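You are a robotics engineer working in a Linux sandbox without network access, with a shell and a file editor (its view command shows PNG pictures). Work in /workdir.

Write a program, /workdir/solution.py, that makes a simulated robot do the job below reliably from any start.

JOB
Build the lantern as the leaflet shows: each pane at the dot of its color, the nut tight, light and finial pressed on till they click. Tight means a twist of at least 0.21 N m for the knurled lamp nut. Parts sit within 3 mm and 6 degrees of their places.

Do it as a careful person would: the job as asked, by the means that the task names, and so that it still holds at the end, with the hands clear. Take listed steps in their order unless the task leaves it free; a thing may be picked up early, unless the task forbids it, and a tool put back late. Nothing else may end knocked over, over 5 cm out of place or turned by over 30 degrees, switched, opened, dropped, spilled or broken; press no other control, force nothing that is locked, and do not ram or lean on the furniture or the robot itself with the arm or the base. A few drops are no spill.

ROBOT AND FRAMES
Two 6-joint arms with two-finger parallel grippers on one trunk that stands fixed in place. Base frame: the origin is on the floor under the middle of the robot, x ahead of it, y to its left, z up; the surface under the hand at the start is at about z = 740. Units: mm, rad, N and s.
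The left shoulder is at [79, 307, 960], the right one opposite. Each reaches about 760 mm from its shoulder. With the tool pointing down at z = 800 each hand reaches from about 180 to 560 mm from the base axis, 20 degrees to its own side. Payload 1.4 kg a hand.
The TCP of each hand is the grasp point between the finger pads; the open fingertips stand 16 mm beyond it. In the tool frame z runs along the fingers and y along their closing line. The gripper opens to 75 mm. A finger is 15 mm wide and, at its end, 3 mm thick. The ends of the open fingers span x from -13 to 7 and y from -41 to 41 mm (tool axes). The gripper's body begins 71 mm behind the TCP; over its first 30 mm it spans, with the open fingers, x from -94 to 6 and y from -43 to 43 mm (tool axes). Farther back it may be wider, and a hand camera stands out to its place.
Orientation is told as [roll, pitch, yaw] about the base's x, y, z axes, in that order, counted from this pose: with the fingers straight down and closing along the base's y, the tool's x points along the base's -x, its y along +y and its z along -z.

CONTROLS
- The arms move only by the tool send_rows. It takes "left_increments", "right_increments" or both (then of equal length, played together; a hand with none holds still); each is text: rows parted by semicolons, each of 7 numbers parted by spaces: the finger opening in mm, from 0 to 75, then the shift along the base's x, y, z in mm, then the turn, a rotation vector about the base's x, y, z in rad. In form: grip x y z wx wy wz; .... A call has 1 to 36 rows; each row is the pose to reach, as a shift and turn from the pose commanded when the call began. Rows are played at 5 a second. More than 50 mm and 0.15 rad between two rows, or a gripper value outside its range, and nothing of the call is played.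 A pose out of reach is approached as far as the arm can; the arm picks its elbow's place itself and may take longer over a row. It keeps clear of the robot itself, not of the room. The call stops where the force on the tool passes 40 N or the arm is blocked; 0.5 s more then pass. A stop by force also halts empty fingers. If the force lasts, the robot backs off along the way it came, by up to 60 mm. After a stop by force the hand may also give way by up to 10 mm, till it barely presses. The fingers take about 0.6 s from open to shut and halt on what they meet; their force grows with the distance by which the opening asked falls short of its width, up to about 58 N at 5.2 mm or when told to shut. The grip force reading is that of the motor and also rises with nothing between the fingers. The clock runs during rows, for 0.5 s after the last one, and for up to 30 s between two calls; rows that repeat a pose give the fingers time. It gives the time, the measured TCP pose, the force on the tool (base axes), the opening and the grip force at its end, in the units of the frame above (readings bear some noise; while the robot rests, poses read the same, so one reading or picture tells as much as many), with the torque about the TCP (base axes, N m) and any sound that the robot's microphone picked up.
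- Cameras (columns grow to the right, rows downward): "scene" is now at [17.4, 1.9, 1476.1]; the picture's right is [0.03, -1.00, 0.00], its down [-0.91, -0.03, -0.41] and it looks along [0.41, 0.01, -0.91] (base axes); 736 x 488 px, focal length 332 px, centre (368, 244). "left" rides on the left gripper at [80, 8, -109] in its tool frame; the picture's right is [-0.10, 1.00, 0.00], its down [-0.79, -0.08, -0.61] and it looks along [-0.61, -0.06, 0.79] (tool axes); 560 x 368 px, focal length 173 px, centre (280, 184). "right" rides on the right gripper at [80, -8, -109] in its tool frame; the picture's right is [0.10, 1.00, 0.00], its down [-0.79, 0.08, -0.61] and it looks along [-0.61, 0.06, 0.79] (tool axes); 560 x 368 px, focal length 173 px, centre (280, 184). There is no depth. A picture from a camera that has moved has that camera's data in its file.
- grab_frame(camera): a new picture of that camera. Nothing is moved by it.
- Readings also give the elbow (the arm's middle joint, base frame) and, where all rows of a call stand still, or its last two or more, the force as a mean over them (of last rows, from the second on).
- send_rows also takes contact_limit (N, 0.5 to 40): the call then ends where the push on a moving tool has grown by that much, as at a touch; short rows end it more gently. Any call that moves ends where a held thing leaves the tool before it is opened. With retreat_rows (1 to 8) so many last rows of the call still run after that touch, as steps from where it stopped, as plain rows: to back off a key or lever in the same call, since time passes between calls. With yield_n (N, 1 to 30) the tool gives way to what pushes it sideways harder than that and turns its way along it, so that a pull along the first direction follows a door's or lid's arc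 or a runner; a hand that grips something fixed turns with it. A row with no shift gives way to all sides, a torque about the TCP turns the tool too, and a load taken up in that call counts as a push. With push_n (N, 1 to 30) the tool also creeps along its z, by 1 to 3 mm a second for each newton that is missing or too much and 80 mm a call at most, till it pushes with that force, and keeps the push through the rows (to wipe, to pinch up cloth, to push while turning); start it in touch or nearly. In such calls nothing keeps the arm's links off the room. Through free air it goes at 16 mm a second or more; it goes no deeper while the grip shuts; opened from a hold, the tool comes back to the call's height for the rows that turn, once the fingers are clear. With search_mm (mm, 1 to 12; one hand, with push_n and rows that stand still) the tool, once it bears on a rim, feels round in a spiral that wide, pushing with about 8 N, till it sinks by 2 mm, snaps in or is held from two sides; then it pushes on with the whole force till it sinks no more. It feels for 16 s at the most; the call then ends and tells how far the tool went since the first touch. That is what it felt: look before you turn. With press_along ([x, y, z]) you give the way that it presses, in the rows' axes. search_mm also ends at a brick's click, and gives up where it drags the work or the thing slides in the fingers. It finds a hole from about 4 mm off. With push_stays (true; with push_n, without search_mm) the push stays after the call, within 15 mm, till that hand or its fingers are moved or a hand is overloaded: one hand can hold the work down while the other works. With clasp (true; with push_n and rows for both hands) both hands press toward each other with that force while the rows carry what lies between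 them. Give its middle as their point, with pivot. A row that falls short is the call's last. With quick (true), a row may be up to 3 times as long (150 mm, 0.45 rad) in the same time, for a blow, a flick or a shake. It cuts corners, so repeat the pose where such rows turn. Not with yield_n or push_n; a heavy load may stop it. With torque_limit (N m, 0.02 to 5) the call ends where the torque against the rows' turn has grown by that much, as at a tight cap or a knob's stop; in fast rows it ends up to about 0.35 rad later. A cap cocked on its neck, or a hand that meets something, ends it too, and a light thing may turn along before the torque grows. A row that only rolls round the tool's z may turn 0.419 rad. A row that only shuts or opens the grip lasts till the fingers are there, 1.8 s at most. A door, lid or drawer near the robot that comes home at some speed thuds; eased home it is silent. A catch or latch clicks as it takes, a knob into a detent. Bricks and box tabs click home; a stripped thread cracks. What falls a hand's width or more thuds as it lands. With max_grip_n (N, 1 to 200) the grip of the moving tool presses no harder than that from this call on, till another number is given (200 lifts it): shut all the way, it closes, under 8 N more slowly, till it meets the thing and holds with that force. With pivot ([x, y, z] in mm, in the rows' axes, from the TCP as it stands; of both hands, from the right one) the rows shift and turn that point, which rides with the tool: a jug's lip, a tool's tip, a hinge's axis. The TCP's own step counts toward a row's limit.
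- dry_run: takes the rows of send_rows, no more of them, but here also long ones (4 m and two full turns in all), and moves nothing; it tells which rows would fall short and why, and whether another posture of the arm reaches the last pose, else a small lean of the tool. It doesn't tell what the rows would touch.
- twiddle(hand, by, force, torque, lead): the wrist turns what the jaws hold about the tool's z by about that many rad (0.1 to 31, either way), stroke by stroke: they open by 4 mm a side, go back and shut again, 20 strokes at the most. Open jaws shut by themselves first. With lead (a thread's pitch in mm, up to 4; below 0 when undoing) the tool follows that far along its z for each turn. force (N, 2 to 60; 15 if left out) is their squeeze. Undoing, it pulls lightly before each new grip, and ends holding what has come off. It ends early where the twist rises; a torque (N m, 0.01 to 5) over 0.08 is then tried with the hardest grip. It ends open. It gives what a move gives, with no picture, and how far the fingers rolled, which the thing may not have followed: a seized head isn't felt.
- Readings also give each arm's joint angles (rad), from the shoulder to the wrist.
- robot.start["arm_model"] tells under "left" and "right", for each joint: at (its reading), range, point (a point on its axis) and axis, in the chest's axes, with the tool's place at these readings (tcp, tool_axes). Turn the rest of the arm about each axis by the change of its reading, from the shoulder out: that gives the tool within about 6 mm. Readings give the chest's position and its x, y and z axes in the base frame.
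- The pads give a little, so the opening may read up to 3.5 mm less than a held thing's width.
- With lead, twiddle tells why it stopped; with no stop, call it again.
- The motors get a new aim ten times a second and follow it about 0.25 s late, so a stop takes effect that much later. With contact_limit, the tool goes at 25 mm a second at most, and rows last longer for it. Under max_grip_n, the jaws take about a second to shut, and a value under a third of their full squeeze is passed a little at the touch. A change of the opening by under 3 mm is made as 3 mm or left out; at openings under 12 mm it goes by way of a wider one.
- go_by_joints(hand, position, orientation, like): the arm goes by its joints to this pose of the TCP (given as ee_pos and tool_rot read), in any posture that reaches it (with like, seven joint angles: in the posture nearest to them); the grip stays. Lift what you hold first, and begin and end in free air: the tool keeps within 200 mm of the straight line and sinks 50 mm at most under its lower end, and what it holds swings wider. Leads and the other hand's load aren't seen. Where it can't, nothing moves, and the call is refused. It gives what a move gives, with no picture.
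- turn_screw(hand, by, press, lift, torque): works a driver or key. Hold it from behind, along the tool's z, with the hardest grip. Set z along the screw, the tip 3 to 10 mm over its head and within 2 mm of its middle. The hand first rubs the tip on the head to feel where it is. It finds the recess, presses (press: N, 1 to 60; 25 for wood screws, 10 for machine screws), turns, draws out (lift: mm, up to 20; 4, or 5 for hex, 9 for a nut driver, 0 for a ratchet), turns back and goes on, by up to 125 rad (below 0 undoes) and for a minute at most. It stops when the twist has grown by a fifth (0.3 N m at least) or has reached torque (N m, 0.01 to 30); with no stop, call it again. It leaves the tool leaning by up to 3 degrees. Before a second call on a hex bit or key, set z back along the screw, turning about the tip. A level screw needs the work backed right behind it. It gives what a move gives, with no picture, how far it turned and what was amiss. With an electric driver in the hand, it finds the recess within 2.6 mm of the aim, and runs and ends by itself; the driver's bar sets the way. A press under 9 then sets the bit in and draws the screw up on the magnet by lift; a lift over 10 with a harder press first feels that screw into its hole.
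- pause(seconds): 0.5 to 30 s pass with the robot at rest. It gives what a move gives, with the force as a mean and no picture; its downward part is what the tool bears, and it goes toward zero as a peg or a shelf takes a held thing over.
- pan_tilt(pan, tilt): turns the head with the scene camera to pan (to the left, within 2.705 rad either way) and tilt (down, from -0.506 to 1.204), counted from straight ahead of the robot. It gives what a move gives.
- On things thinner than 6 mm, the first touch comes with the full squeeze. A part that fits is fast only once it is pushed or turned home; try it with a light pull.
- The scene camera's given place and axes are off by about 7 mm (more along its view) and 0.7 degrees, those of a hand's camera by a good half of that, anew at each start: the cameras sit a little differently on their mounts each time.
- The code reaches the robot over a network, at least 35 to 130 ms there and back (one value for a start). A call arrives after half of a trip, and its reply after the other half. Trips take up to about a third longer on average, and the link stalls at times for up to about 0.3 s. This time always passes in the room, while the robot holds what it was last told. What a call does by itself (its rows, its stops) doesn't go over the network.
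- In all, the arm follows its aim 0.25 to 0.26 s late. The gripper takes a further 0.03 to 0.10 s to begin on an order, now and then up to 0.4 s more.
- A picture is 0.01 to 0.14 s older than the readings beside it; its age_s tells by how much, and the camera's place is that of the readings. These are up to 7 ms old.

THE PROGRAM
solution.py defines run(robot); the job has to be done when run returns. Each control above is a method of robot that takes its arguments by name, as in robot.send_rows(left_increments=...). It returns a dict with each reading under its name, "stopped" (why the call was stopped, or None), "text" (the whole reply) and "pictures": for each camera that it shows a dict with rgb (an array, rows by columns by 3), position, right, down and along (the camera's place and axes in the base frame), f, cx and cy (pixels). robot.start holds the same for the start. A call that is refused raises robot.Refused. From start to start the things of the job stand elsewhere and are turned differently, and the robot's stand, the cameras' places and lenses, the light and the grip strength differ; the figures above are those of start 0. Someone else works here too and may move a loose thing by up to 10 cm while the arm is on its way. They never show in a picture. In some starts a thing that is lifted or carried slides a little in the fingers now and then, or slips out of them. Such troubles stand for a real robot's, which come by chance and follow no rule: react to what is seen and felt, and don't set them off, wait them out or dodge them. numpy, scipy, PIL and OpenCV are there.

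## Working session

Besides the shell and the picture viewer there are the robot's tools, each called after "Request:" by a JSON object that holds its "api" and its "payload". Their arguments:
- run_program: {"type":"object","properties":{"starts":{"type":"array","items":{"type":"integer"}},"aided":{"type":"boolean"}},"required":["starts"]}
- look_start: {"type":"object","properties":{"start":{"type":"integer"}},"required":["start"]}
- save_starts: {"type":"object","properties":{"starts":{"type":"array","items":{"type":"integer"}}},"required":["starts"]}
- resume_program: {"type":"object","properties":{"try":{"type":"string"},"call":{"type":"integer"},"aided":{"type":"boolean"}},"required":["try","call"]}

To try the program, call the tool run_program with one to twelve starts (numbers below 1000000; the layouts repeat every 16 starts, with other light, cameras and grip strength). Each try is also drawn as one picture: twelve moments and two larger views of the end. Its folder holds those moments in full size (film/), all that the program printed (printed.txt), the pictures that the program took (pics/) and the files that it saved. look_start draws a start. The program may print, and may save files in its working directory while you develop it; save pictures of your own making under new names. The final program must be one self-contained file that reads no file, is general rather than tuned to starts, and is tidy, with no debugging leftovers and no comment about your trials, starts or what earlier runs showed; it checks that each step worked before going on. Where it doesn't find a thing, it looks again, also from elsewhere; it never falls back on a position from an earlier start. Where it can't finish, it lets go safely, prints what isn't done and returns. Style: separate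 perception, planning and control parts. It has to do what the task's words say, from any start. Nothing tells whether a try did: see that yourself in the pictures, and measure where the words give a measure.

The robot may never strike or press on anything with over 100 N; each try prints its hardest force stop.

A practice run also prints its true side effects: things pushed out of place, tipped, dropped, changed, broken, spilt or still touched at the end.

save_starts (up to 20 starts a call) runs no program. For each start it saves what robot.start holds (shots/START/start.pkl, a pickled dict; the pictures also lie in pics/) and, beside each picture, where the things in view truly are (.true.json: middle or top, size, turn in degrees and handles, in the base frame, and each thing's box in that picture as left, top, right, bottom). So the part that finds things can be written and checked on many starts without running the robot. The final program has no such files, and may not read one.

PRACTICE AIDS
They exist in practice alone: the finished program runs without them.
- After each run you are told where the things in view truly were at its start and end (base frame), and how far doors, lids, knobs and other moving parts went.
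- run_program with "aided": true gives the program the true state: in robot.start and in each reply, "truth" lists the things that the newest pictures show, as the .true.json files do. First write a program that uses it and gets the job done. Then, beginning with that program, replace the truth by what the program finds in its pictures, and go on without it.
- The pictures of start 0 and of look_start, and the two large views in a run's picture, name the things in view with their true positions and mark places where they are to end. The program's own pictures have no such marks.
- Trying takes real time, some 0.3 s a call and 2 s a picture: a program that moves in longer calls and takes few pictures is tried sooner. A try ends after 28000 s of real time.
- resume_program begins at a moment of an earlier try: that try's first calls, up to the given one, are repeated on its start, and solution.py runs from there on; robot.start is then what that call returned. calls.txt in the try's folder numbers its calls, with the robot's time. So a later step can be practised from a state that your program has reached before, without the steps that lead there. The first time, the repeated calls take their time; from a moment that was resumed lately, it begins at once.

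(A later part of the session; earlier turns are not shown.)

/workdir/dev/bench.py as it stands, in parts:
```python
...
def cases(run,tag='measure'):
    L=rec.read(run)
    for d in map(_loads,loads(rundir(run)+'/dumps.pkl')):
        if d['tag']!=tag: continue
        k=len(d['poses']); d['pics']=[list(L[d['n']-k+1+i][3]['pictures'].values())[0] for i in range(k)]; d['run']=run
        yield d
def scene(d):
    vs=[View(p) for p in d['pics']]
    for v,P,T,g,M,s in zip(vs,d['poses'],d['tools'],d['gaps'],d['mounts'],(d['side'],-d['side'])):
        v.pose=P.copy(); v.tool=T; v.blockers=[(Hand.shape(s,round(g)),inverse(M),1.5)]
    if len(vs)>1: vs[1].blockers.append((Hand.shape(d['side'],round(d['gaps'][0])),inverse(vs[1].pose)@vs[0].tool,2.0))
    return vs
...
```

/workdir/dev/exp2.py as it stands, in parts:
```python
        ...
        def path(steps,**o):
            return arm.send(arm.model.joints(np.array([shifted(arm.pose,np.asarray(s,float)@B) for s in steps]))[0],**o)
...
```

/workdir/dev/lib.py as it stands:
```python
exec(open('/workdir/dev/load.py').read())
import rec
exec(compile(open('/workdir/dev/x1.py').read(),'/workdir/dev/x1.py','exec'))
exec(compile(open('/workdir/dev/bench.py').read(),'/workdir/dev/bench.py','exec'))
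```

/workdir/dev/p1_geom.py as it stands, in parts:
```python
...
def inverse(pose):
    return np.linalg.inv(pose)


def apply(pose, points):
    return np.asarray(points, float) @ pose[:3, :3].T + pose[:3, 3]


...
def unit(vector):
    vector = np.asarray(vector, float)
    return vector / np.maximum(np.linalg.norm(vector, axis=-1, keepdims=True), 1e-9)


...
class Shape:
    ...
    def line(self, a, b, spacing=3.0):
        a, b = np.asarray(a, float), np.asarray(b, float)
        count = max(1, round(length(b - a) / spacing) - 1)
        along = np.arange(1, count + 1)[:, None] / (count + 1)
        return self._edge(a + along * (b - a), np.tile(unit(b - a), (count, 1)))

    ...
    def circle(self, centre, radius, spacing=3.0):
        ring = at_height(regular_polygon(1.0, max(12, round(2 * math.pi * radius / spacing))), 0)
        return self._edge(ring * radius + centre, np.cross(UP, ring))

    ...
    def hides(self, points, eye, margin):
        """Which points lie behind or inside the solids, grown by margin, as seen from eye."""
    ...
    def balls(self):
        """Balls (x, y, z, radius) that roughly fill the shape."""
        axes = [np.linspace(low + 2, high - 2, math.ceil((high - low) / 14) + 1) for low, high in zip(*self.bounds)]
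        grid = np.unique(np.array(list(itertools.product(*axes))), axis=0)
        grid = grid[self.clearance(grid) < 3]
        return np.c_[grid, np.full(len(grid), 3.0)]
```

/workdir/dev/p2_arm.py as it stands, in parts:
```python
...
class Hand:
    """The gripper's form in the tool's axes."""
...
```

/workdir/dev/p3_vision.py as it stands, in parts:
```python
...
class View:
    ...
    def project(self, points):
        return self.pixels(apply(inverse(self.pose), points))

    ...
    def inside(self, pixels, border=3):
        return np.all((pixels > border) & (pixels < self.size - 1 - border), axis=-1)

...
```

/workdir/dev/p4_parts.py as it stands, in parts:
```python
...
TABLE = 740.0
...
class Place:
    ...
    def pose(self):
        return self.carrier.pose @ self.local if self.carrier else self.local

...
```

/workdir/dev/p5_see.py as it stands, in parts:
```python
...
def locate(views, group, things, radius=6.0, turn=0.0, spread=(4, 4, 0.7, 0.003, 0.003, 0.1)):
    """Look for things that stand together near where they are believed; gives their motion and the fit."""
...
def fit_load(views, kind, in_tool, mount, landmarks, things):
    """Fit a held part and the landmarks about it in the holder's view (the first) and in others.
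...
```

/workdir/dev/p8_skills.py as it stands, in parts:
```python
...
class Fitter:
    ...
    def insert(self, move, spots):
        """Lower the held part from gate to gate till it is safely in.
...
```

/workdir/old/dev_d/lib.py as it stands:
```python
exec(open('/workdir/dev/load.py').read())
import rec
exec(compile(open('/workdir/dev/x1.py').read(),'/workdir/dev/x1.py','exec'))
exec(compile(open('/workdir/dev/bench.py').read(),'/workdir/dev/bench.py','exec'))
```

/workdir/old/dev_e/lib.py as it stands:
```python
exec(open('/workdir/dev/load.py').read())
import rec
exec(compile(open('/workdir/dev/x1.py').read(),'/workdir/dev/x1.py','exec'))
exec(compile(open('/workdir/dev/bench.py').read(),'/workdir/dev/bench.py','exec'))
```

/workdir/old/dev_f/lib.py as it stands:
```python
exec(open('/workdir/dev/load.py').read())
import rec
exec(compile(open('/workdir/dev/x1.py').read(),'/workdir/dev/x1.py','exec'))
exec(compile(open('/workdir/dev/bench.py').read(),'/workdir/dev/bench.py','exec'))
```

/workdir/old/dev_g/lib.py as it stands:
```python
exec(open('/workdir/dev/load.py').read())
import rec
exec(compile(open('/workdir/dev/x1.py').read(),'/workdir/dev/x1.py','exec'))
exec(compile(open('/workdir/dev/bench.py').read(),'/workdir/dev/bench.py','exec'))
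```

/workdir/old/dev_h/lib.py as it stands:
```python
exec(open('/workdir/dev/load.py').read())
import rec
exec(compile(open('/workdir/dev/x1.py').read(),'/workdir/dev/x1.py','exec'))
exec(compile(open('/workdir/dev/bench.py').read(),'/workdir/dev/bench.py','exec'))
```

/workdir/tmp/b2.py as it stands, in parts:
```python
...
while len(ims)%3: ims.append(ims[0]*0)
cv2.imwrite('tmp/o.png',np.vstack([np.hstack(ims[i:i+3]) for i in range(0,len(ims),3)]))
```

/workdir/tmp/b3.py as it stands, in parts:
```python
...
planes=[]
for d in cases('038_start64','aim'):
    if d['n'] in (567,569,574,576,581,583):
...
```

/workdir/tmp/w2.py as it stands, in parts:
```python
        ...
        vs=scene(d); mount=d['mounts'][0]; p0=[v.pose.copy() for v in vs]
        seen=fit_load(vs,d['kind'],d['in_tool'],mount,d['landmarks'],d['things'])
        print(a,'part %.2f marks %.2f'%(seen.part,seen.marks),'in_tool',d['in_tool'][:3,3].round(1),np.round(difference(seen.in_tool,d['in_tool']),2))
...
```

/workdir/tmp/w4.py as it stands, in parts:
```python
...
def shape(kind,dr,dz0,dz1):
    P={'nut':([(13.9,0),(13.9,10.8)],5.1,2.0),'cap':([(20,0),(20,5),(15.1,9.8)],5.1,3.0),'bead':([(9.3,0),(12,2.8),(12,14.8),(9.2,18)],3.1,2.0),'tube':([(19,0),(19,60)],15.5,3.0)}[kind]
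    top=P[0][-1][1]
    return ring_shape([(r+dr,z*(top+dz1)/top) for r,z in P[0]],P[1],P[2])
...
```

```bash
cd /workdir; cat > tmp/b5.py <<'E'
import sys; sys.path.insert(0,'/workdir/dev')
from lib import *
for d in cases('038_start64','aim'):
    if d['n'] in (583,597):
        v=scene(d)[0]; th=d['thing']; m,f=locate([v],[th],d['things'],4,0.1,(3,3,2,.004,.004,.08))
        T=inverse(m)@d['poses'][0]@inverse(d['mounts'][0]); print('table plane in tool',T[2,:3].round(3),(T[2,3]-TABLE).round(1),'corner heights',[(apply(T,p)[2]-TABLE).round(1) for p in((-94,43,-71),(-94,-43,-71),(-90,0,-55),(-94,0,-101))])
C=[]
for run in ('038_start55','038_start60','038_start66','038_start57'):
  for d in cases(run,'measure'):
    if len(d['poses'])<2: continue
    T=d['tools'][0]; e=apply(inverse(T),d['poses'][1][:3,3]); r=unit(e-(-60,0,-60))
    v=scene(d)[1]; px=v.project(apply(T,np.array([(-100,0,-80),(0,0,10),(-100,0,-40)])))
    if v.inside(px,20).all() and not v.blockers[0][0].hides(apply(inverse(d['tools'][1]),apply(T,np.array([(-90.,0,-60),(-70,0,-60),(-100,0,-90)]))),d['mounts'][1][:3,3],3).any(): C.append((abs(r[1]),run,d['n'],d['gaps'][0],d))
C.sort(key=lambda c:-c[0]); ims=[]; seen=set()
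for c in C:
    if (c[1],round(c[3]/10)) in seen or len(ims)>=6: continue
    seen.add((c[1],round(c[3]/10))); d=c[4]; vs=scene(d); s=fit_load(vs,d['kind'],d['in_tool'],d['mounts'][0],d['landmarks'],d['things']); v=vs[1]; T=s.tool; sc=3
    im=cv2.resize((255*(v.rgb[:,:,::-1]/255.)**0.55).astype(np.uint8),None,fx=sc,fy=sc,interpolation=cv2.INTER_CUBIC); B=Hand.balls(round(c[3])); P=apply(T,B[:,:3])
    M=np.zeros(im.shape[:2],np.uint8)
    for p,r in zip(P,B[:,3]):
        q=v.project(p+r*unit(np.random.default_rng(0).normal(size=(80,3)))); cv2.fillConvexPoly(M,cv2.convexHull(((q+.5)*sc).astype(np.int32)),1)
    cv2.drawContours(im,cv2.findContours(M,cv2.RETR_EXTERNAL,cv2.CHAIN_APPROX_NONE)[0],-1,(0,255,255),1)
    ce=np.clip(v.project(apply(T,(-50,0,-50))),90,v.size-90).astype(int); im=im[(ce[1]-90)*sc:(ce[1]+90)*sc,(ce[0]-90)*sc:(ce[0]+90)*sc][::-1,::-1].copy(); cv2.putText(im,str(c[:4]),(3,14),0,.45,(0,0,255),1); ims.append(im)
while len(ims)%3: ims.append(ims[0]*0)
cv2.imwrite('tmp/o.png',np.vstack([np.hstack(ims[i:i+3]) for i in range(0,len(ims),3)]))
E
python tmp/b5.py
```

```text
table plane in tool [ 0.688  0.001 -0.726] 31.1 corner heights [np.float64(18.0), np.float64(17.9), np.float64(9.1), np.float64(39.7)]
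table plane in tool [ 0.697  0.001 -0.717] 31.9 corner heights [np.float64(17.3), np.float64(17.2), np.float64(8.6), np.float64(38.7)]
```

View /workdir/tmp/o.png

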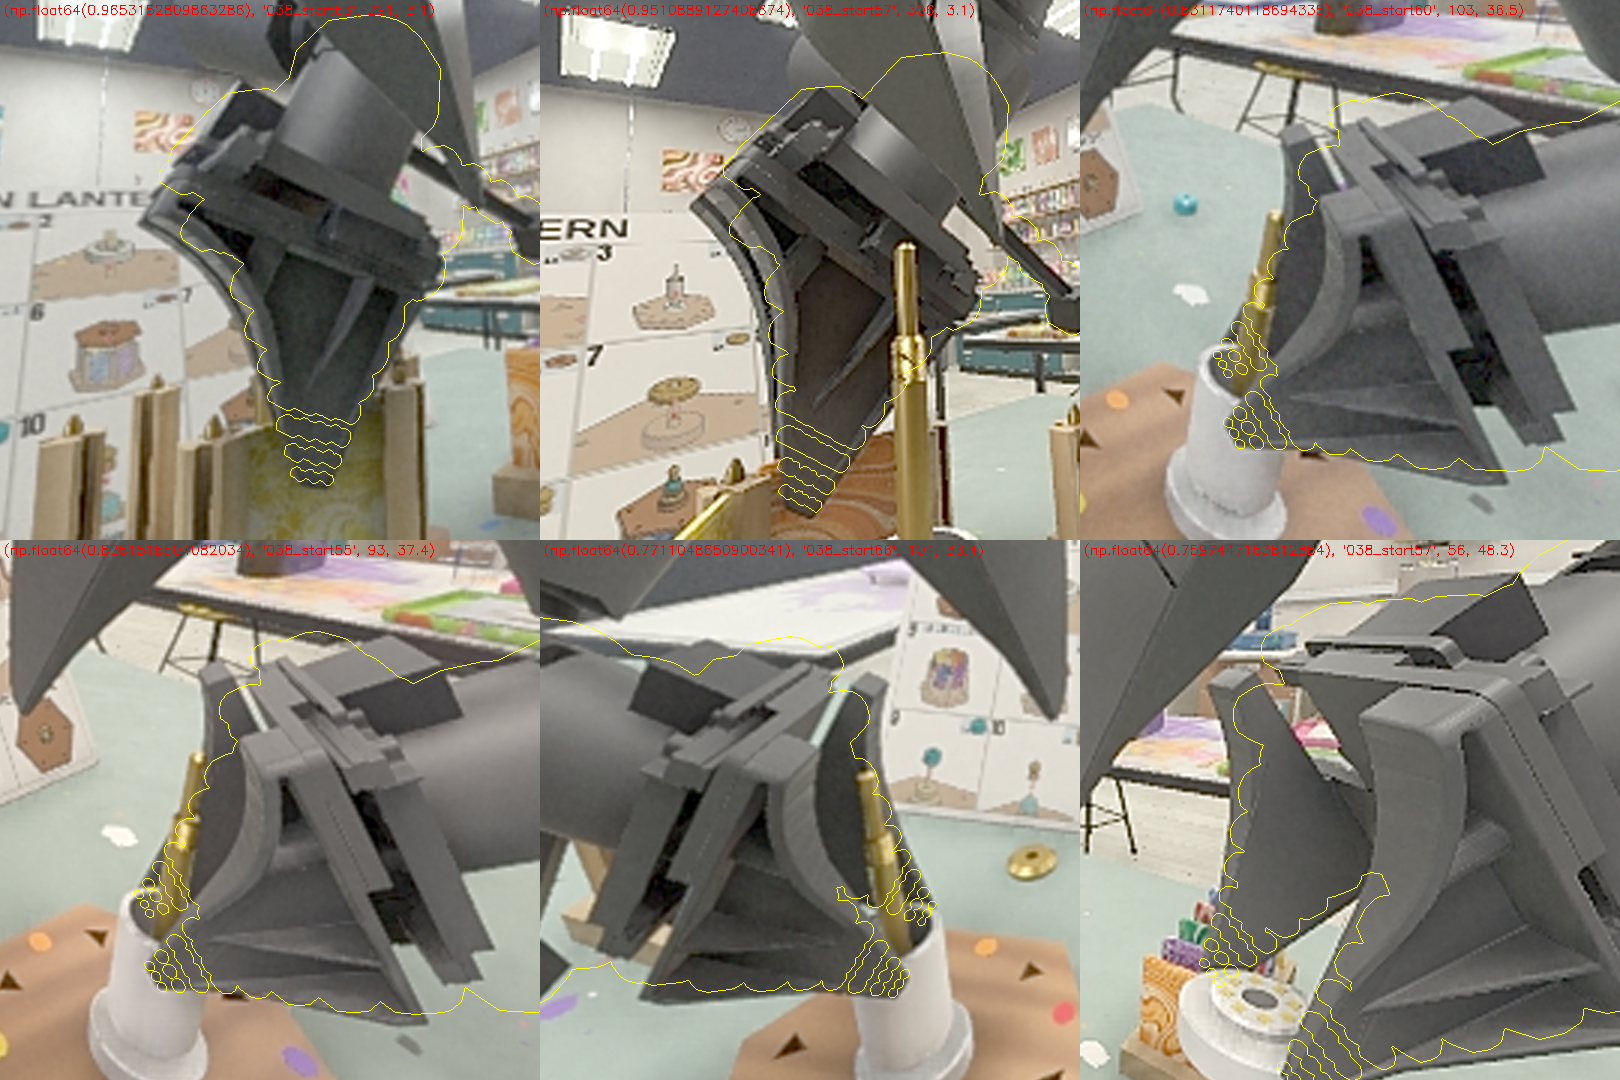

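```bash
cd /workdir; cat > tmp/b6.py <<'E'
import sys; sys.path.insert(0,'/workdir/dev')
from lib import *
ims=[]
for run,n,y0 in (('038_start66',291,0),('038_start57',306,0),('038_start57',56,-1)):
  for d in cases(run,'measure'):
    if d['n']!=n: continue
    vs=scene(d); s=fit_load(vs,d['kind'],d['in_tool'],d['mounts'][0],d['landmarks'],d['things']); v=vs[1]; T=s.tool; sc=6
    e=apply(inverse(T),v.pose[:3,3]); y=y0*np.sign(e[1])*d['gaps'][0]/2; print(e,y)
    im=cv2.resize((255*(v.rgb[:,:,::-1]/255.)**0.55).astype(np.uint8),None,fx=sc,fy=sc,interpolation=cv2.INTER_CUBIC)
    px=lambda x,z: tuple(((v.project(apply(T,(x,y,z)))+.5)*sc).astype(int).tolist())
    for x in range(-100,11,10): cv2.line(im,px(x,20),px(x,-100),(0,255,255) if x%50==0 else (0,160,0),1)
    for z in range(-100,21,10): cv2.line(im,px(-100,z),px(10,z),(0,255,255) if z%50==0 else (0,160,0),1)
    for x,z in zip(Hand.FAR_EDGE,Hand.LEVELS): cv2.circle(im,px(x,z),3,(0,0,255),-1)
    ce=np.clip(v.project(apply(T,(-55,y,-40))),70,v.size-70).astype(int); ims.append(im[(ce[1]-70)*sc:(ce[1]+70)*sc,(ce[0]-45)*sc:(ce[0]+45)*sc][::-1,::-1].copy())
cv2.imwrite('tmp/o.png',np.hstack(ims))
E
python tmp/b6.py
```

```text
[-107.321  222.763  -21.507] 0.0
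[-95.877 217.444   1.978] 0.0
[-171.12   154.823   12.674] -24.15
```

View /workdir/tmp/o.png

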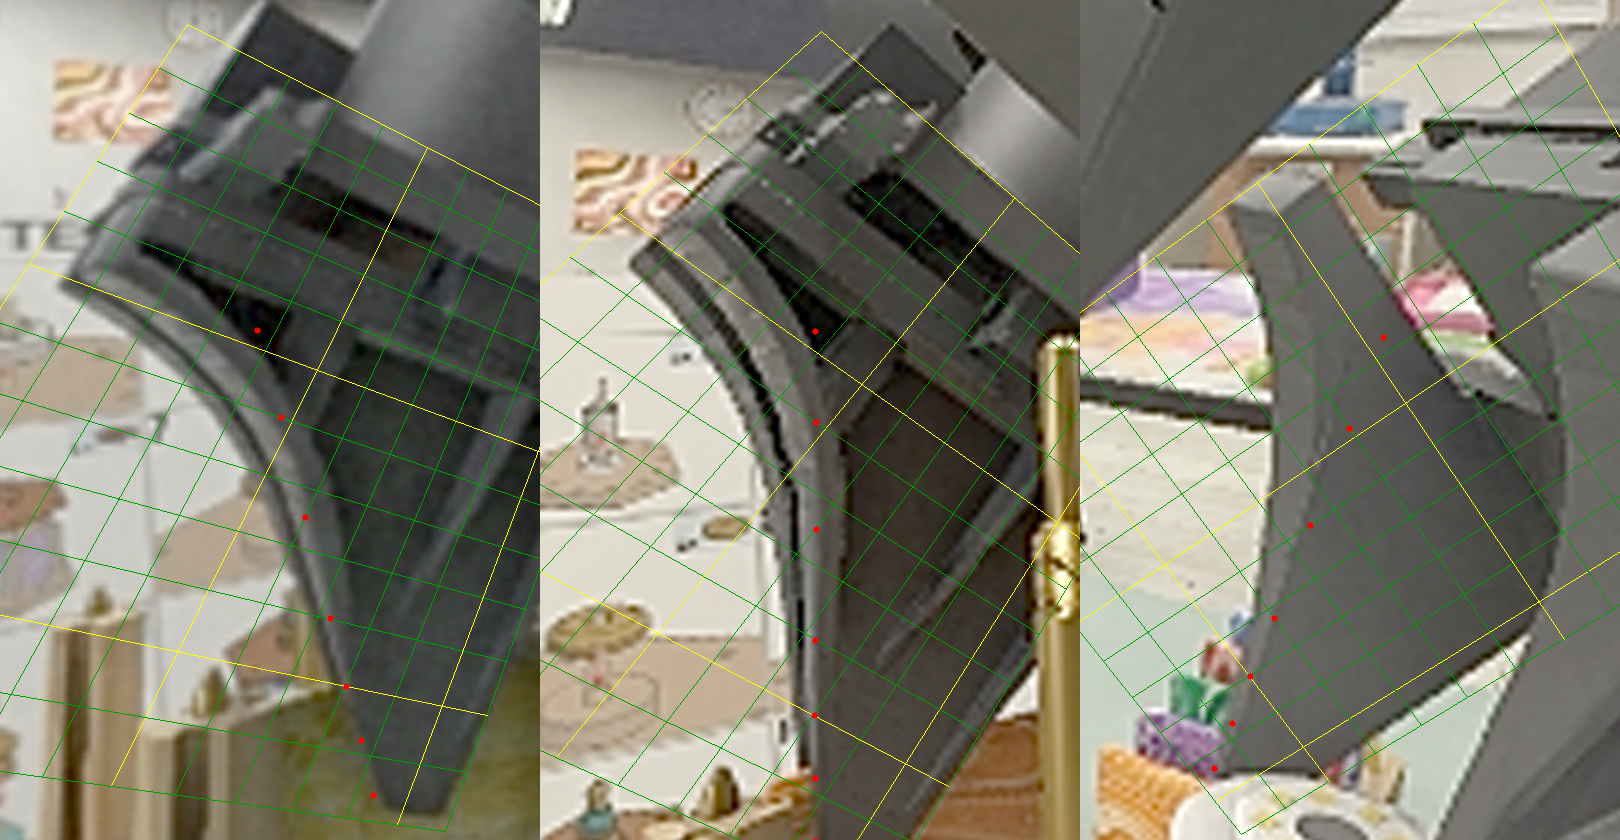

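```bash
cd /workdir; wc dev/p*.py; cat dev/p1_geom.py dev/p2_arm.py
```

```text
   244    949   8732 dev/p1_geom.py
   219   1500  11789 dev/p2_arm.py
   199   1224  10406 dev/p3_vision.py
   222   1436  10725 dev/p4_parts.py
   171   1213   9796 dev/p5_see.py
   204   1269  10580 dev/p5b_find.py
   453   2965  23664 dev/p6_plan.py
   216   1054   9895 dev/p7_control.py
   565   3210  29790 dev/p8_skills.py
   141    664   6633 dev/p9_job.py
  2634  15484 132010 total
import collections
import functools
import itertools
import math

import cv2
import numpy as np
from scipy.sparse.csgraph import dijkstra
from scipy.spatial import ConvexHull
from scipy.spatial.distance import cdist
from scipy.spatial.transform import Rotation

cv2.setNumThreads(1)


# =============================================================================
# Geometry. Poses are 4x4 matrices; lengths are mm, angles rad.
# =============================================================================

UP = np.array([0.0, 0.0, 1.0])
DEG = math.pi / 180


def rotation(vector):
    return cv2.Rodrigues(np.asarray(vector, float).reshape(3, 1))[0]


def rotation_vector(matrix):
    return Rotation.from_matrix(matrix[:3, :3]).as_rotvec()


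def frame(position=(0, 0, 0), turn=(0, 0, 0)):
    """A pose from a position and either a rotation vector or a matrix."""
    turn = np.asarray(turn, float)
    pose = np.eye(4)
    pose[:3, :3] = turn if turn.ndim == 2 else rotation(turn)
    pose[:3, 3] = position
    return pose


def upright(position, yaw=0.0):
    return frame(position, (0, 0, yaw))


def inverse(pose):
    return np.linalg.inv(pose)


def apply(pose, points):
    return np.asarray(points, float) @ pose[:3, :3].T + pose[:3, 3]


def shifted(pose, shift):
    return frame(pose[:3, 3] + shift, pose[:3, :3])


def nudged(pose, step):
    """The pose shifted and turned about its origin, both in the outer axes."""
    return frame(pose[:3, 3] + step[:3], rotation(step[3:6]) @ pose[:3, :3])


def turned_about(pose, point, turn):
    spin = rotation(turn)
    return frame(point - spin @ point, spin) @ pose


def difference(target, pose):
    """The step that nudges pose onto target."""
    return np.r_[target[:3, 3] - pose[:3, 3], rotation_vector(target[:3, :3] @ pose[:3, :3].T)]


def straight_line(start, end, spacing=5.0):
    """Poses from start to end, both included."""
    step = difference(end, start)
    count = math.ceil(max(length(step[:3]), 150 * length(step[3:]), 1e-6) / spacing)
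    return np.array([nudged(start, step * k / count) for k in range(count + 1)])


def unit(vector):
    vector = np.asarray(vector, float)
    return vector / np.maximum(np.linalg.norm(vector, axis=-1, keepdims=True), 1e-9)


def length(vector):
    return float(np.linalg.norm(vector))


def heading(angle):
    return np.array([math.cos(angle), math.sin(angle), 0.0])


def azimuth(vector):
    return math.atan2(vector[1], vector[0])


def wrap(angle, period=2 * math.pi):
    return (angle + period / 2) % period - period / 2


def yaw_of(pose):
    return azimuth(pose[:3, 0])


def lean_of(pose):
    return math.acos(np.clip(pose[2, 2], -1, 1))


def regular_polygon(radius, sides, phase=0.0, centre=(0, 0)):
    angles = phase + np.arange(sides) * 2 * math.pi / sides
    return np.c_[np.cos(angles), np.sin(angles)] * radius + centre[:2]


def at_height(outline, z):
    return np.c_[outline, np.full(len(outline), float(z))]


def nearest_rotation(matrix):
    u, _, vt = np.linalg.svd(matrix)
    return u @ vt


class Shape:
    """A rigid thing: convex solids that hide and collide, and edges that show in pictures."""

    def __init__(self):
        self.points = np.zeros((0, 3))
        self.tangents = np.zeros((0, 3))
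        self.planes = np.zeros((0, 4))
        self.solids = []
        self.hulls = []
        self.cones = []

    def line(self, a, b, spacing=3.0):
        a, b = np.asarray(a, float), np.asarray(b, float)
        count = max(1, round(length(b - a) / spacing) - 1)
        along = np.arange(1, count + 1)[:, None] / (count + 1)
        return self._edge(a + along * (b - a), np.tile(unit(b - a), (count, 1)))

    def loop(self, corners, spacing=3.0):
        for a, b in zip(corners, np.roll(corners, -1, axis=0)):
            self.line(a, b, spacing)
        return self

    def circle(self, centre, radius, spacing=3.0):
        ring = at_height(regular_polygon(1.0, max(12, round(2 * math.pi * radius / spacing))), 0)
        return self._edge(ring * radius + centre, np.cross(UP, ring))

    def solid(self, corners):
        self.solids.append(len(self.planes))
        self.planes = np.vstack([self.planes, np.unique(ConvexHull(corners).equations.round(5), axis=0)])
        self.hulls.append(corners)
        return self

    def box(self, low, high):
        return self.solid(np.array(list(itertools.product(*zip(low, high))), float))

    def prism(self, outline, low, high, spacing=None):
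        """An upright convex prism; its edges are used only if they are given a spacing."""
        bottom, top = at_height(outline, low), at_height(outline, high)
        if spacing:
            self.loop(bottom, spacing).loop(top, spacing)
            for a, b in zip(bottom, top):
                self.line(a, b, spacing)
        return self.solid(np.vstack([bottom, top]))

    def lathe(self, profile, spacing=3.0, centre=(0, 0), rims=True):
        """A body of revolution about z, from (radius, height) pairs going upward."""
        for (r0, z0), (r1, z1) in zip(profile, profile[1:]):
            if z1 > z0:
                self.cones.append((np.array([*centre, 0.0]), r0, z0, r1, z1, spacing))
                self.solid(np.vstack([at_height(regular_polygon(r, 16, centre=centre), z)
                                      for r, z in ((r0, z0), (r1, z1))]))
        for radius, z in profile if rims else ():
            if radius > 2:
                self.circle((*centre, z), radius, spacing)
        return self

    def _edge(self, points, tangents):
        self.points = np.vstack([self.points, points])
        self.tangents = np.vstack([self.tangents, tangents])
        return self

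    def edges_from(self, eye):
        """Points and tangents of the edges and contours seen from eye (own axes)."""
        points, tangents = [self.points], [self.tangents]
        for centre, r0, z0, r1, z1, spacing in self.cones:
            x, y, z = eye - centre
            cosine = (r0 + (r1 - r0) * (z - z0) / (z1 - z0)) / max(math.hypot(x, y), 1e-6)
            if abs(cosine) < 0.98:
                count = max(1, round(math.hypot(r1 - r0, z1 - z0) / spacing))
                along = (np.arange(count)[:, None] + 0.5) / count
                for side in (-1, 1):
                    out = heading(math.atan2(y, x) + side * math.acos(cosine))
                    a, b = centre + out * r0 + UP * z0, centre + out * r1 + UP * z1
                    points.append(a + along * (b - a))
                    tangents.append(np.tile(unit(b - a), (count, 1)))
        points, tangents = np.vstack(points), np.vstack(tangents)
        seen = ~self.hides(points, eye, -0.1)
        return points[seen], tangents[seen]

    def hides(self, points, eye, margin):
        """Which points lie behind or inside the solids, grown by margin, as seen from eye."""
        if not self.solids or not len(points):
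            return np.zeros(len(points), bool)
        start = (self.planes[:, :3] @ points.T + self.planes[:, 3:] - margin).astype(np.float32)
        change = (self.planes @ np.r_[eye, 1.0] - margin).astype(np.float32)[:, None] - start
        crossing = -start / np.where(change == 0, np.float32(1e-9), change)
        enter = np.maximum.reduceat(np.where(change < 0, crossing, 0), self.solids)
        leave = np.minimum.reduceat(np.where(change >= 0, crossing, 1), self.solids)
        return (np.maximum(enter, 0) < np.minimum(leave, 1)).any(axis=0)

    def clearance(self, points):
        """A lower bound of each point's distance from the solids."""
        return np.maximum.reduceat(self.planes[:, :3] @ points.T + self.planes[:, 3:], self.solids).min(axis=0)

    def corners(self):
        return np.vstack(self.hulls)

    def bounds(self):
        return self.corners.min(axis=0), self.corners.max(axis=0)

    def middle(self):
        return np.mean(self.bounds, axis=0)

    def radius(self):
        return float(np.linalg.norm(self.corners - self.middle, axis=1).max())

    def inner(self):
        """Some points well inside the shape."""
        points = np.random.default_rng(0).uniform(*self.bounds, (1500, 3))
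        return points[self.clearance(points) < -1][:36]

    def balls(self):
        """Balls (x, y, z, radius) that roughly fill the shape."""
        axes = [np.linspace(low + 2, high - 2, math.ceil((high - low) / 14) + 1) for low, high in zip(*self.bounds)]
        grid = np.unique(np.array(list(itertools.product(*axes))), axis=0)
        grid = grid[self.clearance(grid) < 3]
        return np.c_[grid, np.full(len(grid), 3.0)]


# =============================================================================
# Model of the robot. Its joints are turn, shoulder, elbow, wrist pitch, wrist yaw and roll.
# =============================================================================

SIDES = {"left": 1, "right": -1}
TOOL_DOWN = np.diag([-1.0, 1.0, -1.0])


def tool_pose(position, yaw=0.0, tilt=0.0):
    """The tool with its closing line level, pointing down and tilted toward the heading yaw."""
    return frame(position, rotation(UP * yaw) @ rotation((0, -tilt, 0)) @ TOOL_DOWN)


class Linkage:
    """Closed-form kinematics of one arm; every method takes stacks of poses or joints."""

    SHOULDER_OUT, UPPER, FORE, WRIST = 20.0, 264.0, (-60.0, 245.0), 74.0
    WRIST_TO_TCP = np.array([44.0, 0.0, 166.4])
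    LOW = np.array([-2.55, -1.536, 0.035, -1.536, -1.536, -2.059])
    HIGH = np.array([2.55, 2.059, 3.054, 1.536, 1.536, 2.059])
    GUARD = np.array([(x, side * y, z, radius) for side in (-1, 1) for x, y, z, radius in (
        (0, 40, 14, 20), (-74, 46, -58, 27), (-8, 46, -58, 27), (-90, 40, -86, 12), (92, 0, -122, 20), (-44, 0, -166, 40))])

    def __init__(self, side, chest):
        self.root = np.asarray(chest, float) + (60.0, 300.0 * side, 0.0)

    def joints(self, poses, offsets=0.0):
        """Joint angles, and how far (rad) they are from the nearest limit; below 0 out of reach."""
        axes = poses[..., :3, :3]
        wrist = poses[..., :3, 3] - axes @ self.WRIST_TO_TCP - self.root
        turn = np.arctan2(wrist[..., 1], wrist[..., 0])
        out = np.stack([np.cos(turn), np.sin(turn), np.zeros_like(turn)], axis=-1)
        along = axes[..., 2]
        pitch = np.arctan2((along * out).sum(axis=-1), along[..., 2])
        pitch = np.where(pitch < -0.5, pitch + 2 * math.pi, pitch)
        yaw = np.arcsin(np.clip(np.cross(out, along)[..., 2], -1, 1))
        across = out * np.cos(pitch)[..., None] - UP * np.sin(pitch)[..., None]
        roll = np.arctan2(-(across * axes[..., 1]).sum(axis=-1), (across * axes[..., 0]).sum(axis=-1))
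        u = np.hypot(wrist[..., 0], wrist[..., 1]) - self.SHOULDER_OUT - self.WRIST * np.sin(pitch)
        z = wrist[..., 2] - self.WRIST * np.cos(pitch)
        fore = math.hypot(*self.FORE)
        cosine = (u * u + z * z - self.UPPER ** 2 - fore ** 2) / (2 * self.UPPER * fore)
        bend = np.arccos(np.clip(cosine, -1, 1))
        shoulder = np.arctan2(u, z) - np.arctan2(fore * np.sin(bend), self.UPPER + fore * np.cos(bend))
        elbow = bend - math.atan2(*self.FORE)
        angles = np.stack([turn, shoulder, elbow, pitch - shoulder - elbow, yaw, roll], axis=-1) - offsets
        margin = np.minimum(angles - self.LOW, self.HIGH - angles).min(axis=-1)
        return angles, np.minimum(margin, np.minimum(bend - 0.3, (1 - cosine) * 4))

    def chain(self, angles):
        """The tool's pose, and each joint's axis and a point on it."""
        turn, shoulder, elbow, wrist, yaw, roll = np.moveaxis(np.asarray(angles, float), -1, 0)[..., None]
        out = np.concatenate([np.cos(turn), np.sin(turn), np.zeros_like(turn)], axis=-1)
        side = np.cross(UP, out)

        def pitched(angle):
            return out * np.cos(angle) - UP * np.sin(angle), out * np.sin(angle) + UP * np.cos(angle)

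        points = [self.root + 0 * out, self.root + self.SHOULDER_OUT * out]
        points.append(points[-1] + self.UPPER * pitched(shoulder)[1])
        across, along = pitched(shoulder + elbow)
        points.append(points[-1] + self.FORE[0] * across + self.FORE[1] * along)
        across, along = pitched(shoulder + elbow + wrist)
        points += [points[-1] + self.WRIST * along] * 2
        z = along * np.cos(yaw) + side * np.sin(yaw)
        x = across * np.cos(roll) + np.cross(z, across) * np.sin(roll)
        poses = np.zeros(x.shape[:-1] + (4, 4))
        poses[..., :3, :3] = np.stack([x, np.cross(z, x), z], axis=-1)
        poses[..., :3, 3] = points[-1] + poses[..., :3, :3] @ self.WRIST_TO_TCP
        poses[..., 3, 3] = 1
        return poses, np.stack([UP + 0 * out, side, side, side, -across, z], axis=-2), np.stack(points, axis=-2)

    def body_clearance(self, angles):
        """How far the hand is from where the robot stops it for the sake of its own stand and shoulders."""
        tools = self.chain(np.atleast_2d(angles))[0]
        x, y, z = np.moveaxis(self.GUARD[:, :3] @ tools[:, :3, :3].transpose(0, 2, 1) + tools[:, None, :3, 3], -1, 0)
        stand = np.stack([x - 153, np.abs(y) - 430, z - 860])
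        shoulder = np.stack([np.hypot(x - 60, np.abs(y) - 300) - 55, z - 1010])
        return (np.minimum(*(np.linalg.norm(np.maximum(beyond, 0), axis=0) for beyond in (stand, shoulder)))
                - self.GUARD[:, 3]).min(axis=1)


class Calibration:
    """Where hand and camera truly are, given the readings; learnt from sightings of the base.

    Its values are six joint offsets, six joints' give under the arm's weight (rad per N m),
    the error of the camera's mount and the error of the arm's root.
    """

    MOUNTS = {1: frame((80, 7.7, -108.6), (-0.49664, -0.54734, 1.6017)),
              -1: frame((80, -7.7, -108.6), (-0.53356, -0.48354, 1.41522))}
    GIVE = np.array([0.0, 0.03, 0.06, 0.35, 0.7, 0.3]) * DEG
    SPREAD = np.r_[np.array([0.6, 0.6, 0.6, 2.5, 2.5, 2.5, 0.01, 0.03, 0.04, 0.15, 0.2, 0.2]) * DEG,
                   2.2, 2.2, 4.0, 0.004, 0.004, 0.004, 15, 15, 10, 0.01, 0.012, 0.015]
    NOISE = np.array([0.5, 0.5, 0.5, 0.002, 0.002, 0.002])

    def __init__(self, side, chest):
        self.side, self.linkage = side, Linkage(side, chest)
        self.values = np.zeros(len(self.SPREAD))
        self.whitening = np.diag(1 / self.SPREAD)
        self.expected = self.values.copy()
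        self.sightings = []

    def mount(self, values=None):
        values = self.values if values is None else values
        return self.MOUNTS[self.side] @ frame(values[12:15], values[15:18])

    def _root(self, values):
        return shifted(turned_about(np.eye(4), self.linkage.root, values[21:24]), values[18:21])

    def _weight_torques(self, angles):
        tool, axes, points = self.linkage.chain(angles)
        gripper = tool[..., :3, 3] + tool[..., :3, :3] @ (-40.0, 0.0, -95.0)
        centres = np.concatenate([(points[..., :5, :] + points[..., 1:, :]) / 2, gripper[..., None, :]], axis=-2)
        weights = np.triu(np.tile([0.0, 1.4, 1.0, 0.45, 0.4, 0.7], (6, 1))) * 9.81e-3
        levers = weights @ centres - weights.sum(axis=1)[:, None] * points
        return (axes * np.cross(UP, levers)).sum(axis=-1)

    def chain(self, angles, values=None):
        """The true pose of the tool and places of the joints at these joint readings."""
        values = self.values if values is None else values
        bent = angles + values[:6] + (self.GIVE + values[6:12]) * self._weight_torques(angles)
        tool, _, points = self.linkage.chain(bent)
        root = self._root(values)
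        return root @ tool, apply(root, points)

    def tool(self, angles):
        return self.chain(angles)[0]

    def joints(self, poses):
        """The joint readings that bring the tool to these true poses, and their margins."""
        angles, margin = self.linkage.joints(inverse(self._root(self.values)) @ poses, self.values[:6])
        return angles - (self.GIVE + self.values[6:12]) * self._weight_torques(angles), margin

    def set_mount(self, values, covariance):
        floor = np.diag([0.3, 0.3, 0.5, 0.002, 0.002, 0.002]) ** 2
        self.values[12:18] = self.expected[12:18] = values
        self.whitening[12:18, 12:18] = np.linalg.cholesky(np.linalg.inv(covariance + floor)).T

    def learn(self, angles, seen, true):
        """Take in that a thing at the pose true was seen at the pose seen in the camera."""
        self.sightings.append((angles, inverse(seen), true))
        angles, back, true = (np.array(column) for column in zip(*self.sightings))

        def misses(values):
            error = np.linalg.inv(true) @ self.chain(angles, values)[0] @ self.mount(values) @ np.linalg.inv(back)
            return np.c_[error[:, :3, 3], Rotation.from_matrix(error[:, :3, :3]).as_rotvec()] / self.NOISE

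        for _ in range(2):
            miss = misses(self.values)
            weights = 1 / np.sqrt(1 + (miss ** 2).sum(axis=1, keepdims=True) / 30)
            slopes = np.column_stack([((misses(self.values + step) - miss) * weights).ravel() / step.max()
                                      for step in np.diag(self.SPREAD * 1e-3)])
            wanted = np.r_[-(miss * weights).ravel(), self.whitening @ (self.expected - self.values)]
            self.values += np.linalg.lstsq(np.vstack([slopes, self.whitening]) * self.SPREAD, wanted,
                                           rcond=None)[0] * self.SPREAD


class Hand:
    """The gripper's form in the tool's axes."""

    OPEN = 75.0
    PINCH = np.array([0.0, 0.0, 10.0])
    LEVELS = np.array([16, 8, 0, -10, -25, -40, -53])
    THICKNESS = {-1: np.array([2.4, 3.9, 5.3, 7.0, 13.1, 19.4, 24.8]),
                 1: np.array([2.2, 3.9, 5.5, 7.6, 14.4, 21.4, 25.6])}
    NEAR_EDGE = {-1: 6.0 + (16 - LEVELS) * 0.0014, 1: 6.0 - (16 - LEVELS) * 0.027}
    FAR_EDGE = np.array([-6.6, -13.0, -19.8, -27.7, -39.9, -52.0, -63.0])

    @classmethod
    def _fingers(cls, side, gap):
        """For each finger, three of its edges from the tip upward."""
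        for finger in (-1, 1):
            way = finger * side
            back = np.c_[cls.NEAR_EDGE[finger], way * (gap / 2 + cls.THICKNESS[finger]), cls.LEVELS]
            face = np.c_[cls.NEAR_EDGE[finger], np.full(7, way * gap / 2), cls.LEVELS]
            far = np.c_[cls.FAR_EDGE, way * (gap / 2 + np.maximum(0, -cls.LEVELS) * 0.04), cls.LEVELS]
            yield back, face, far

    @classmethod
    def outline(cls, side, gap):
        """The fingers' edges as the hand's own camera sees them."""
        shape = Shape()
        for back, face, far in cls._fingers(side, gap):
            for edge in (back, far[:5]):
                for a, b in zip(edge, edge[1:]):
                    shape.line(a, b, 2.0)
            shape.line(face[0], back[0], 0.6)
        return shape

    @classmethod
    @functools.lru_cache(maxsize=64)
    def shape(cls, side, gap):
        """Solids that hide things."""
        shape = Shape()
        for edges, levels in itertools.product(cls._fingers(side, gap), ([0, 3], [3, 6])):
            shape.solid(np.vstack([edge[levels] for edge in edges]))
        reach = max(43.0, gap / 2 + 27)
        shape.box((-76, -reach, -72), (9, reach, -53)).box((-94, -45, -101), (7, 45, -71))
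        return shape.prism(regular_polygon(33, 12, centre=(-44, 0)), -200, -101)

    @classmethod
    @functools.lru_cache(maxsize=64)
    def balls(cls, gap):
        """Balls (x, y, z, radius) that fill the hand."""
        balls = []
        for z, count in ((14.5, 3), (8, 3), (0, 4), (-9, 4), (-19, 4), (-31, 4), (-45, 3), (-60, 3)):
            radius = np.interp(-z, -cls.LEVELS, cls.THICKNESS[1]) / 2 + 0.5
            for x in np.linspace(7 - radius, np.interp(-z, -cls.LEVELS, cls.FAR_EDGE) + radius, count):
                balls += [(x, way * (gap / 2 + radius - 0.5), z, radius) for way in (-1, 1)]
        balls += [(x, y, -64, 12) for x in (-62, -34, -5) for y in (-32, -11, 11, 32)]
        balls += [(x, y, -85, 17) for x in (-80, -56, -32, -8) for y in (-30, -10, 10, 30)]
        balls += [(-44, 0, z, 35) for z in (-115, -140)]
        balls += [(x, y, z, 8) for x, z in ((-70, -59), (-88, -77)) for y in (-38, -24, -10, 0, 10, 24, 38)]
        balls += [(-68, way * (gap / 2 + out), -62, 12) for way in (-1, 1) for out in (4, 20)]
        balls += [(x, 0, -122, 12) for x in (5, 25, 45, 65)] + [(84, y, -116, 14) for y in (-9, 9)]
        return np.array(balls, float)
```

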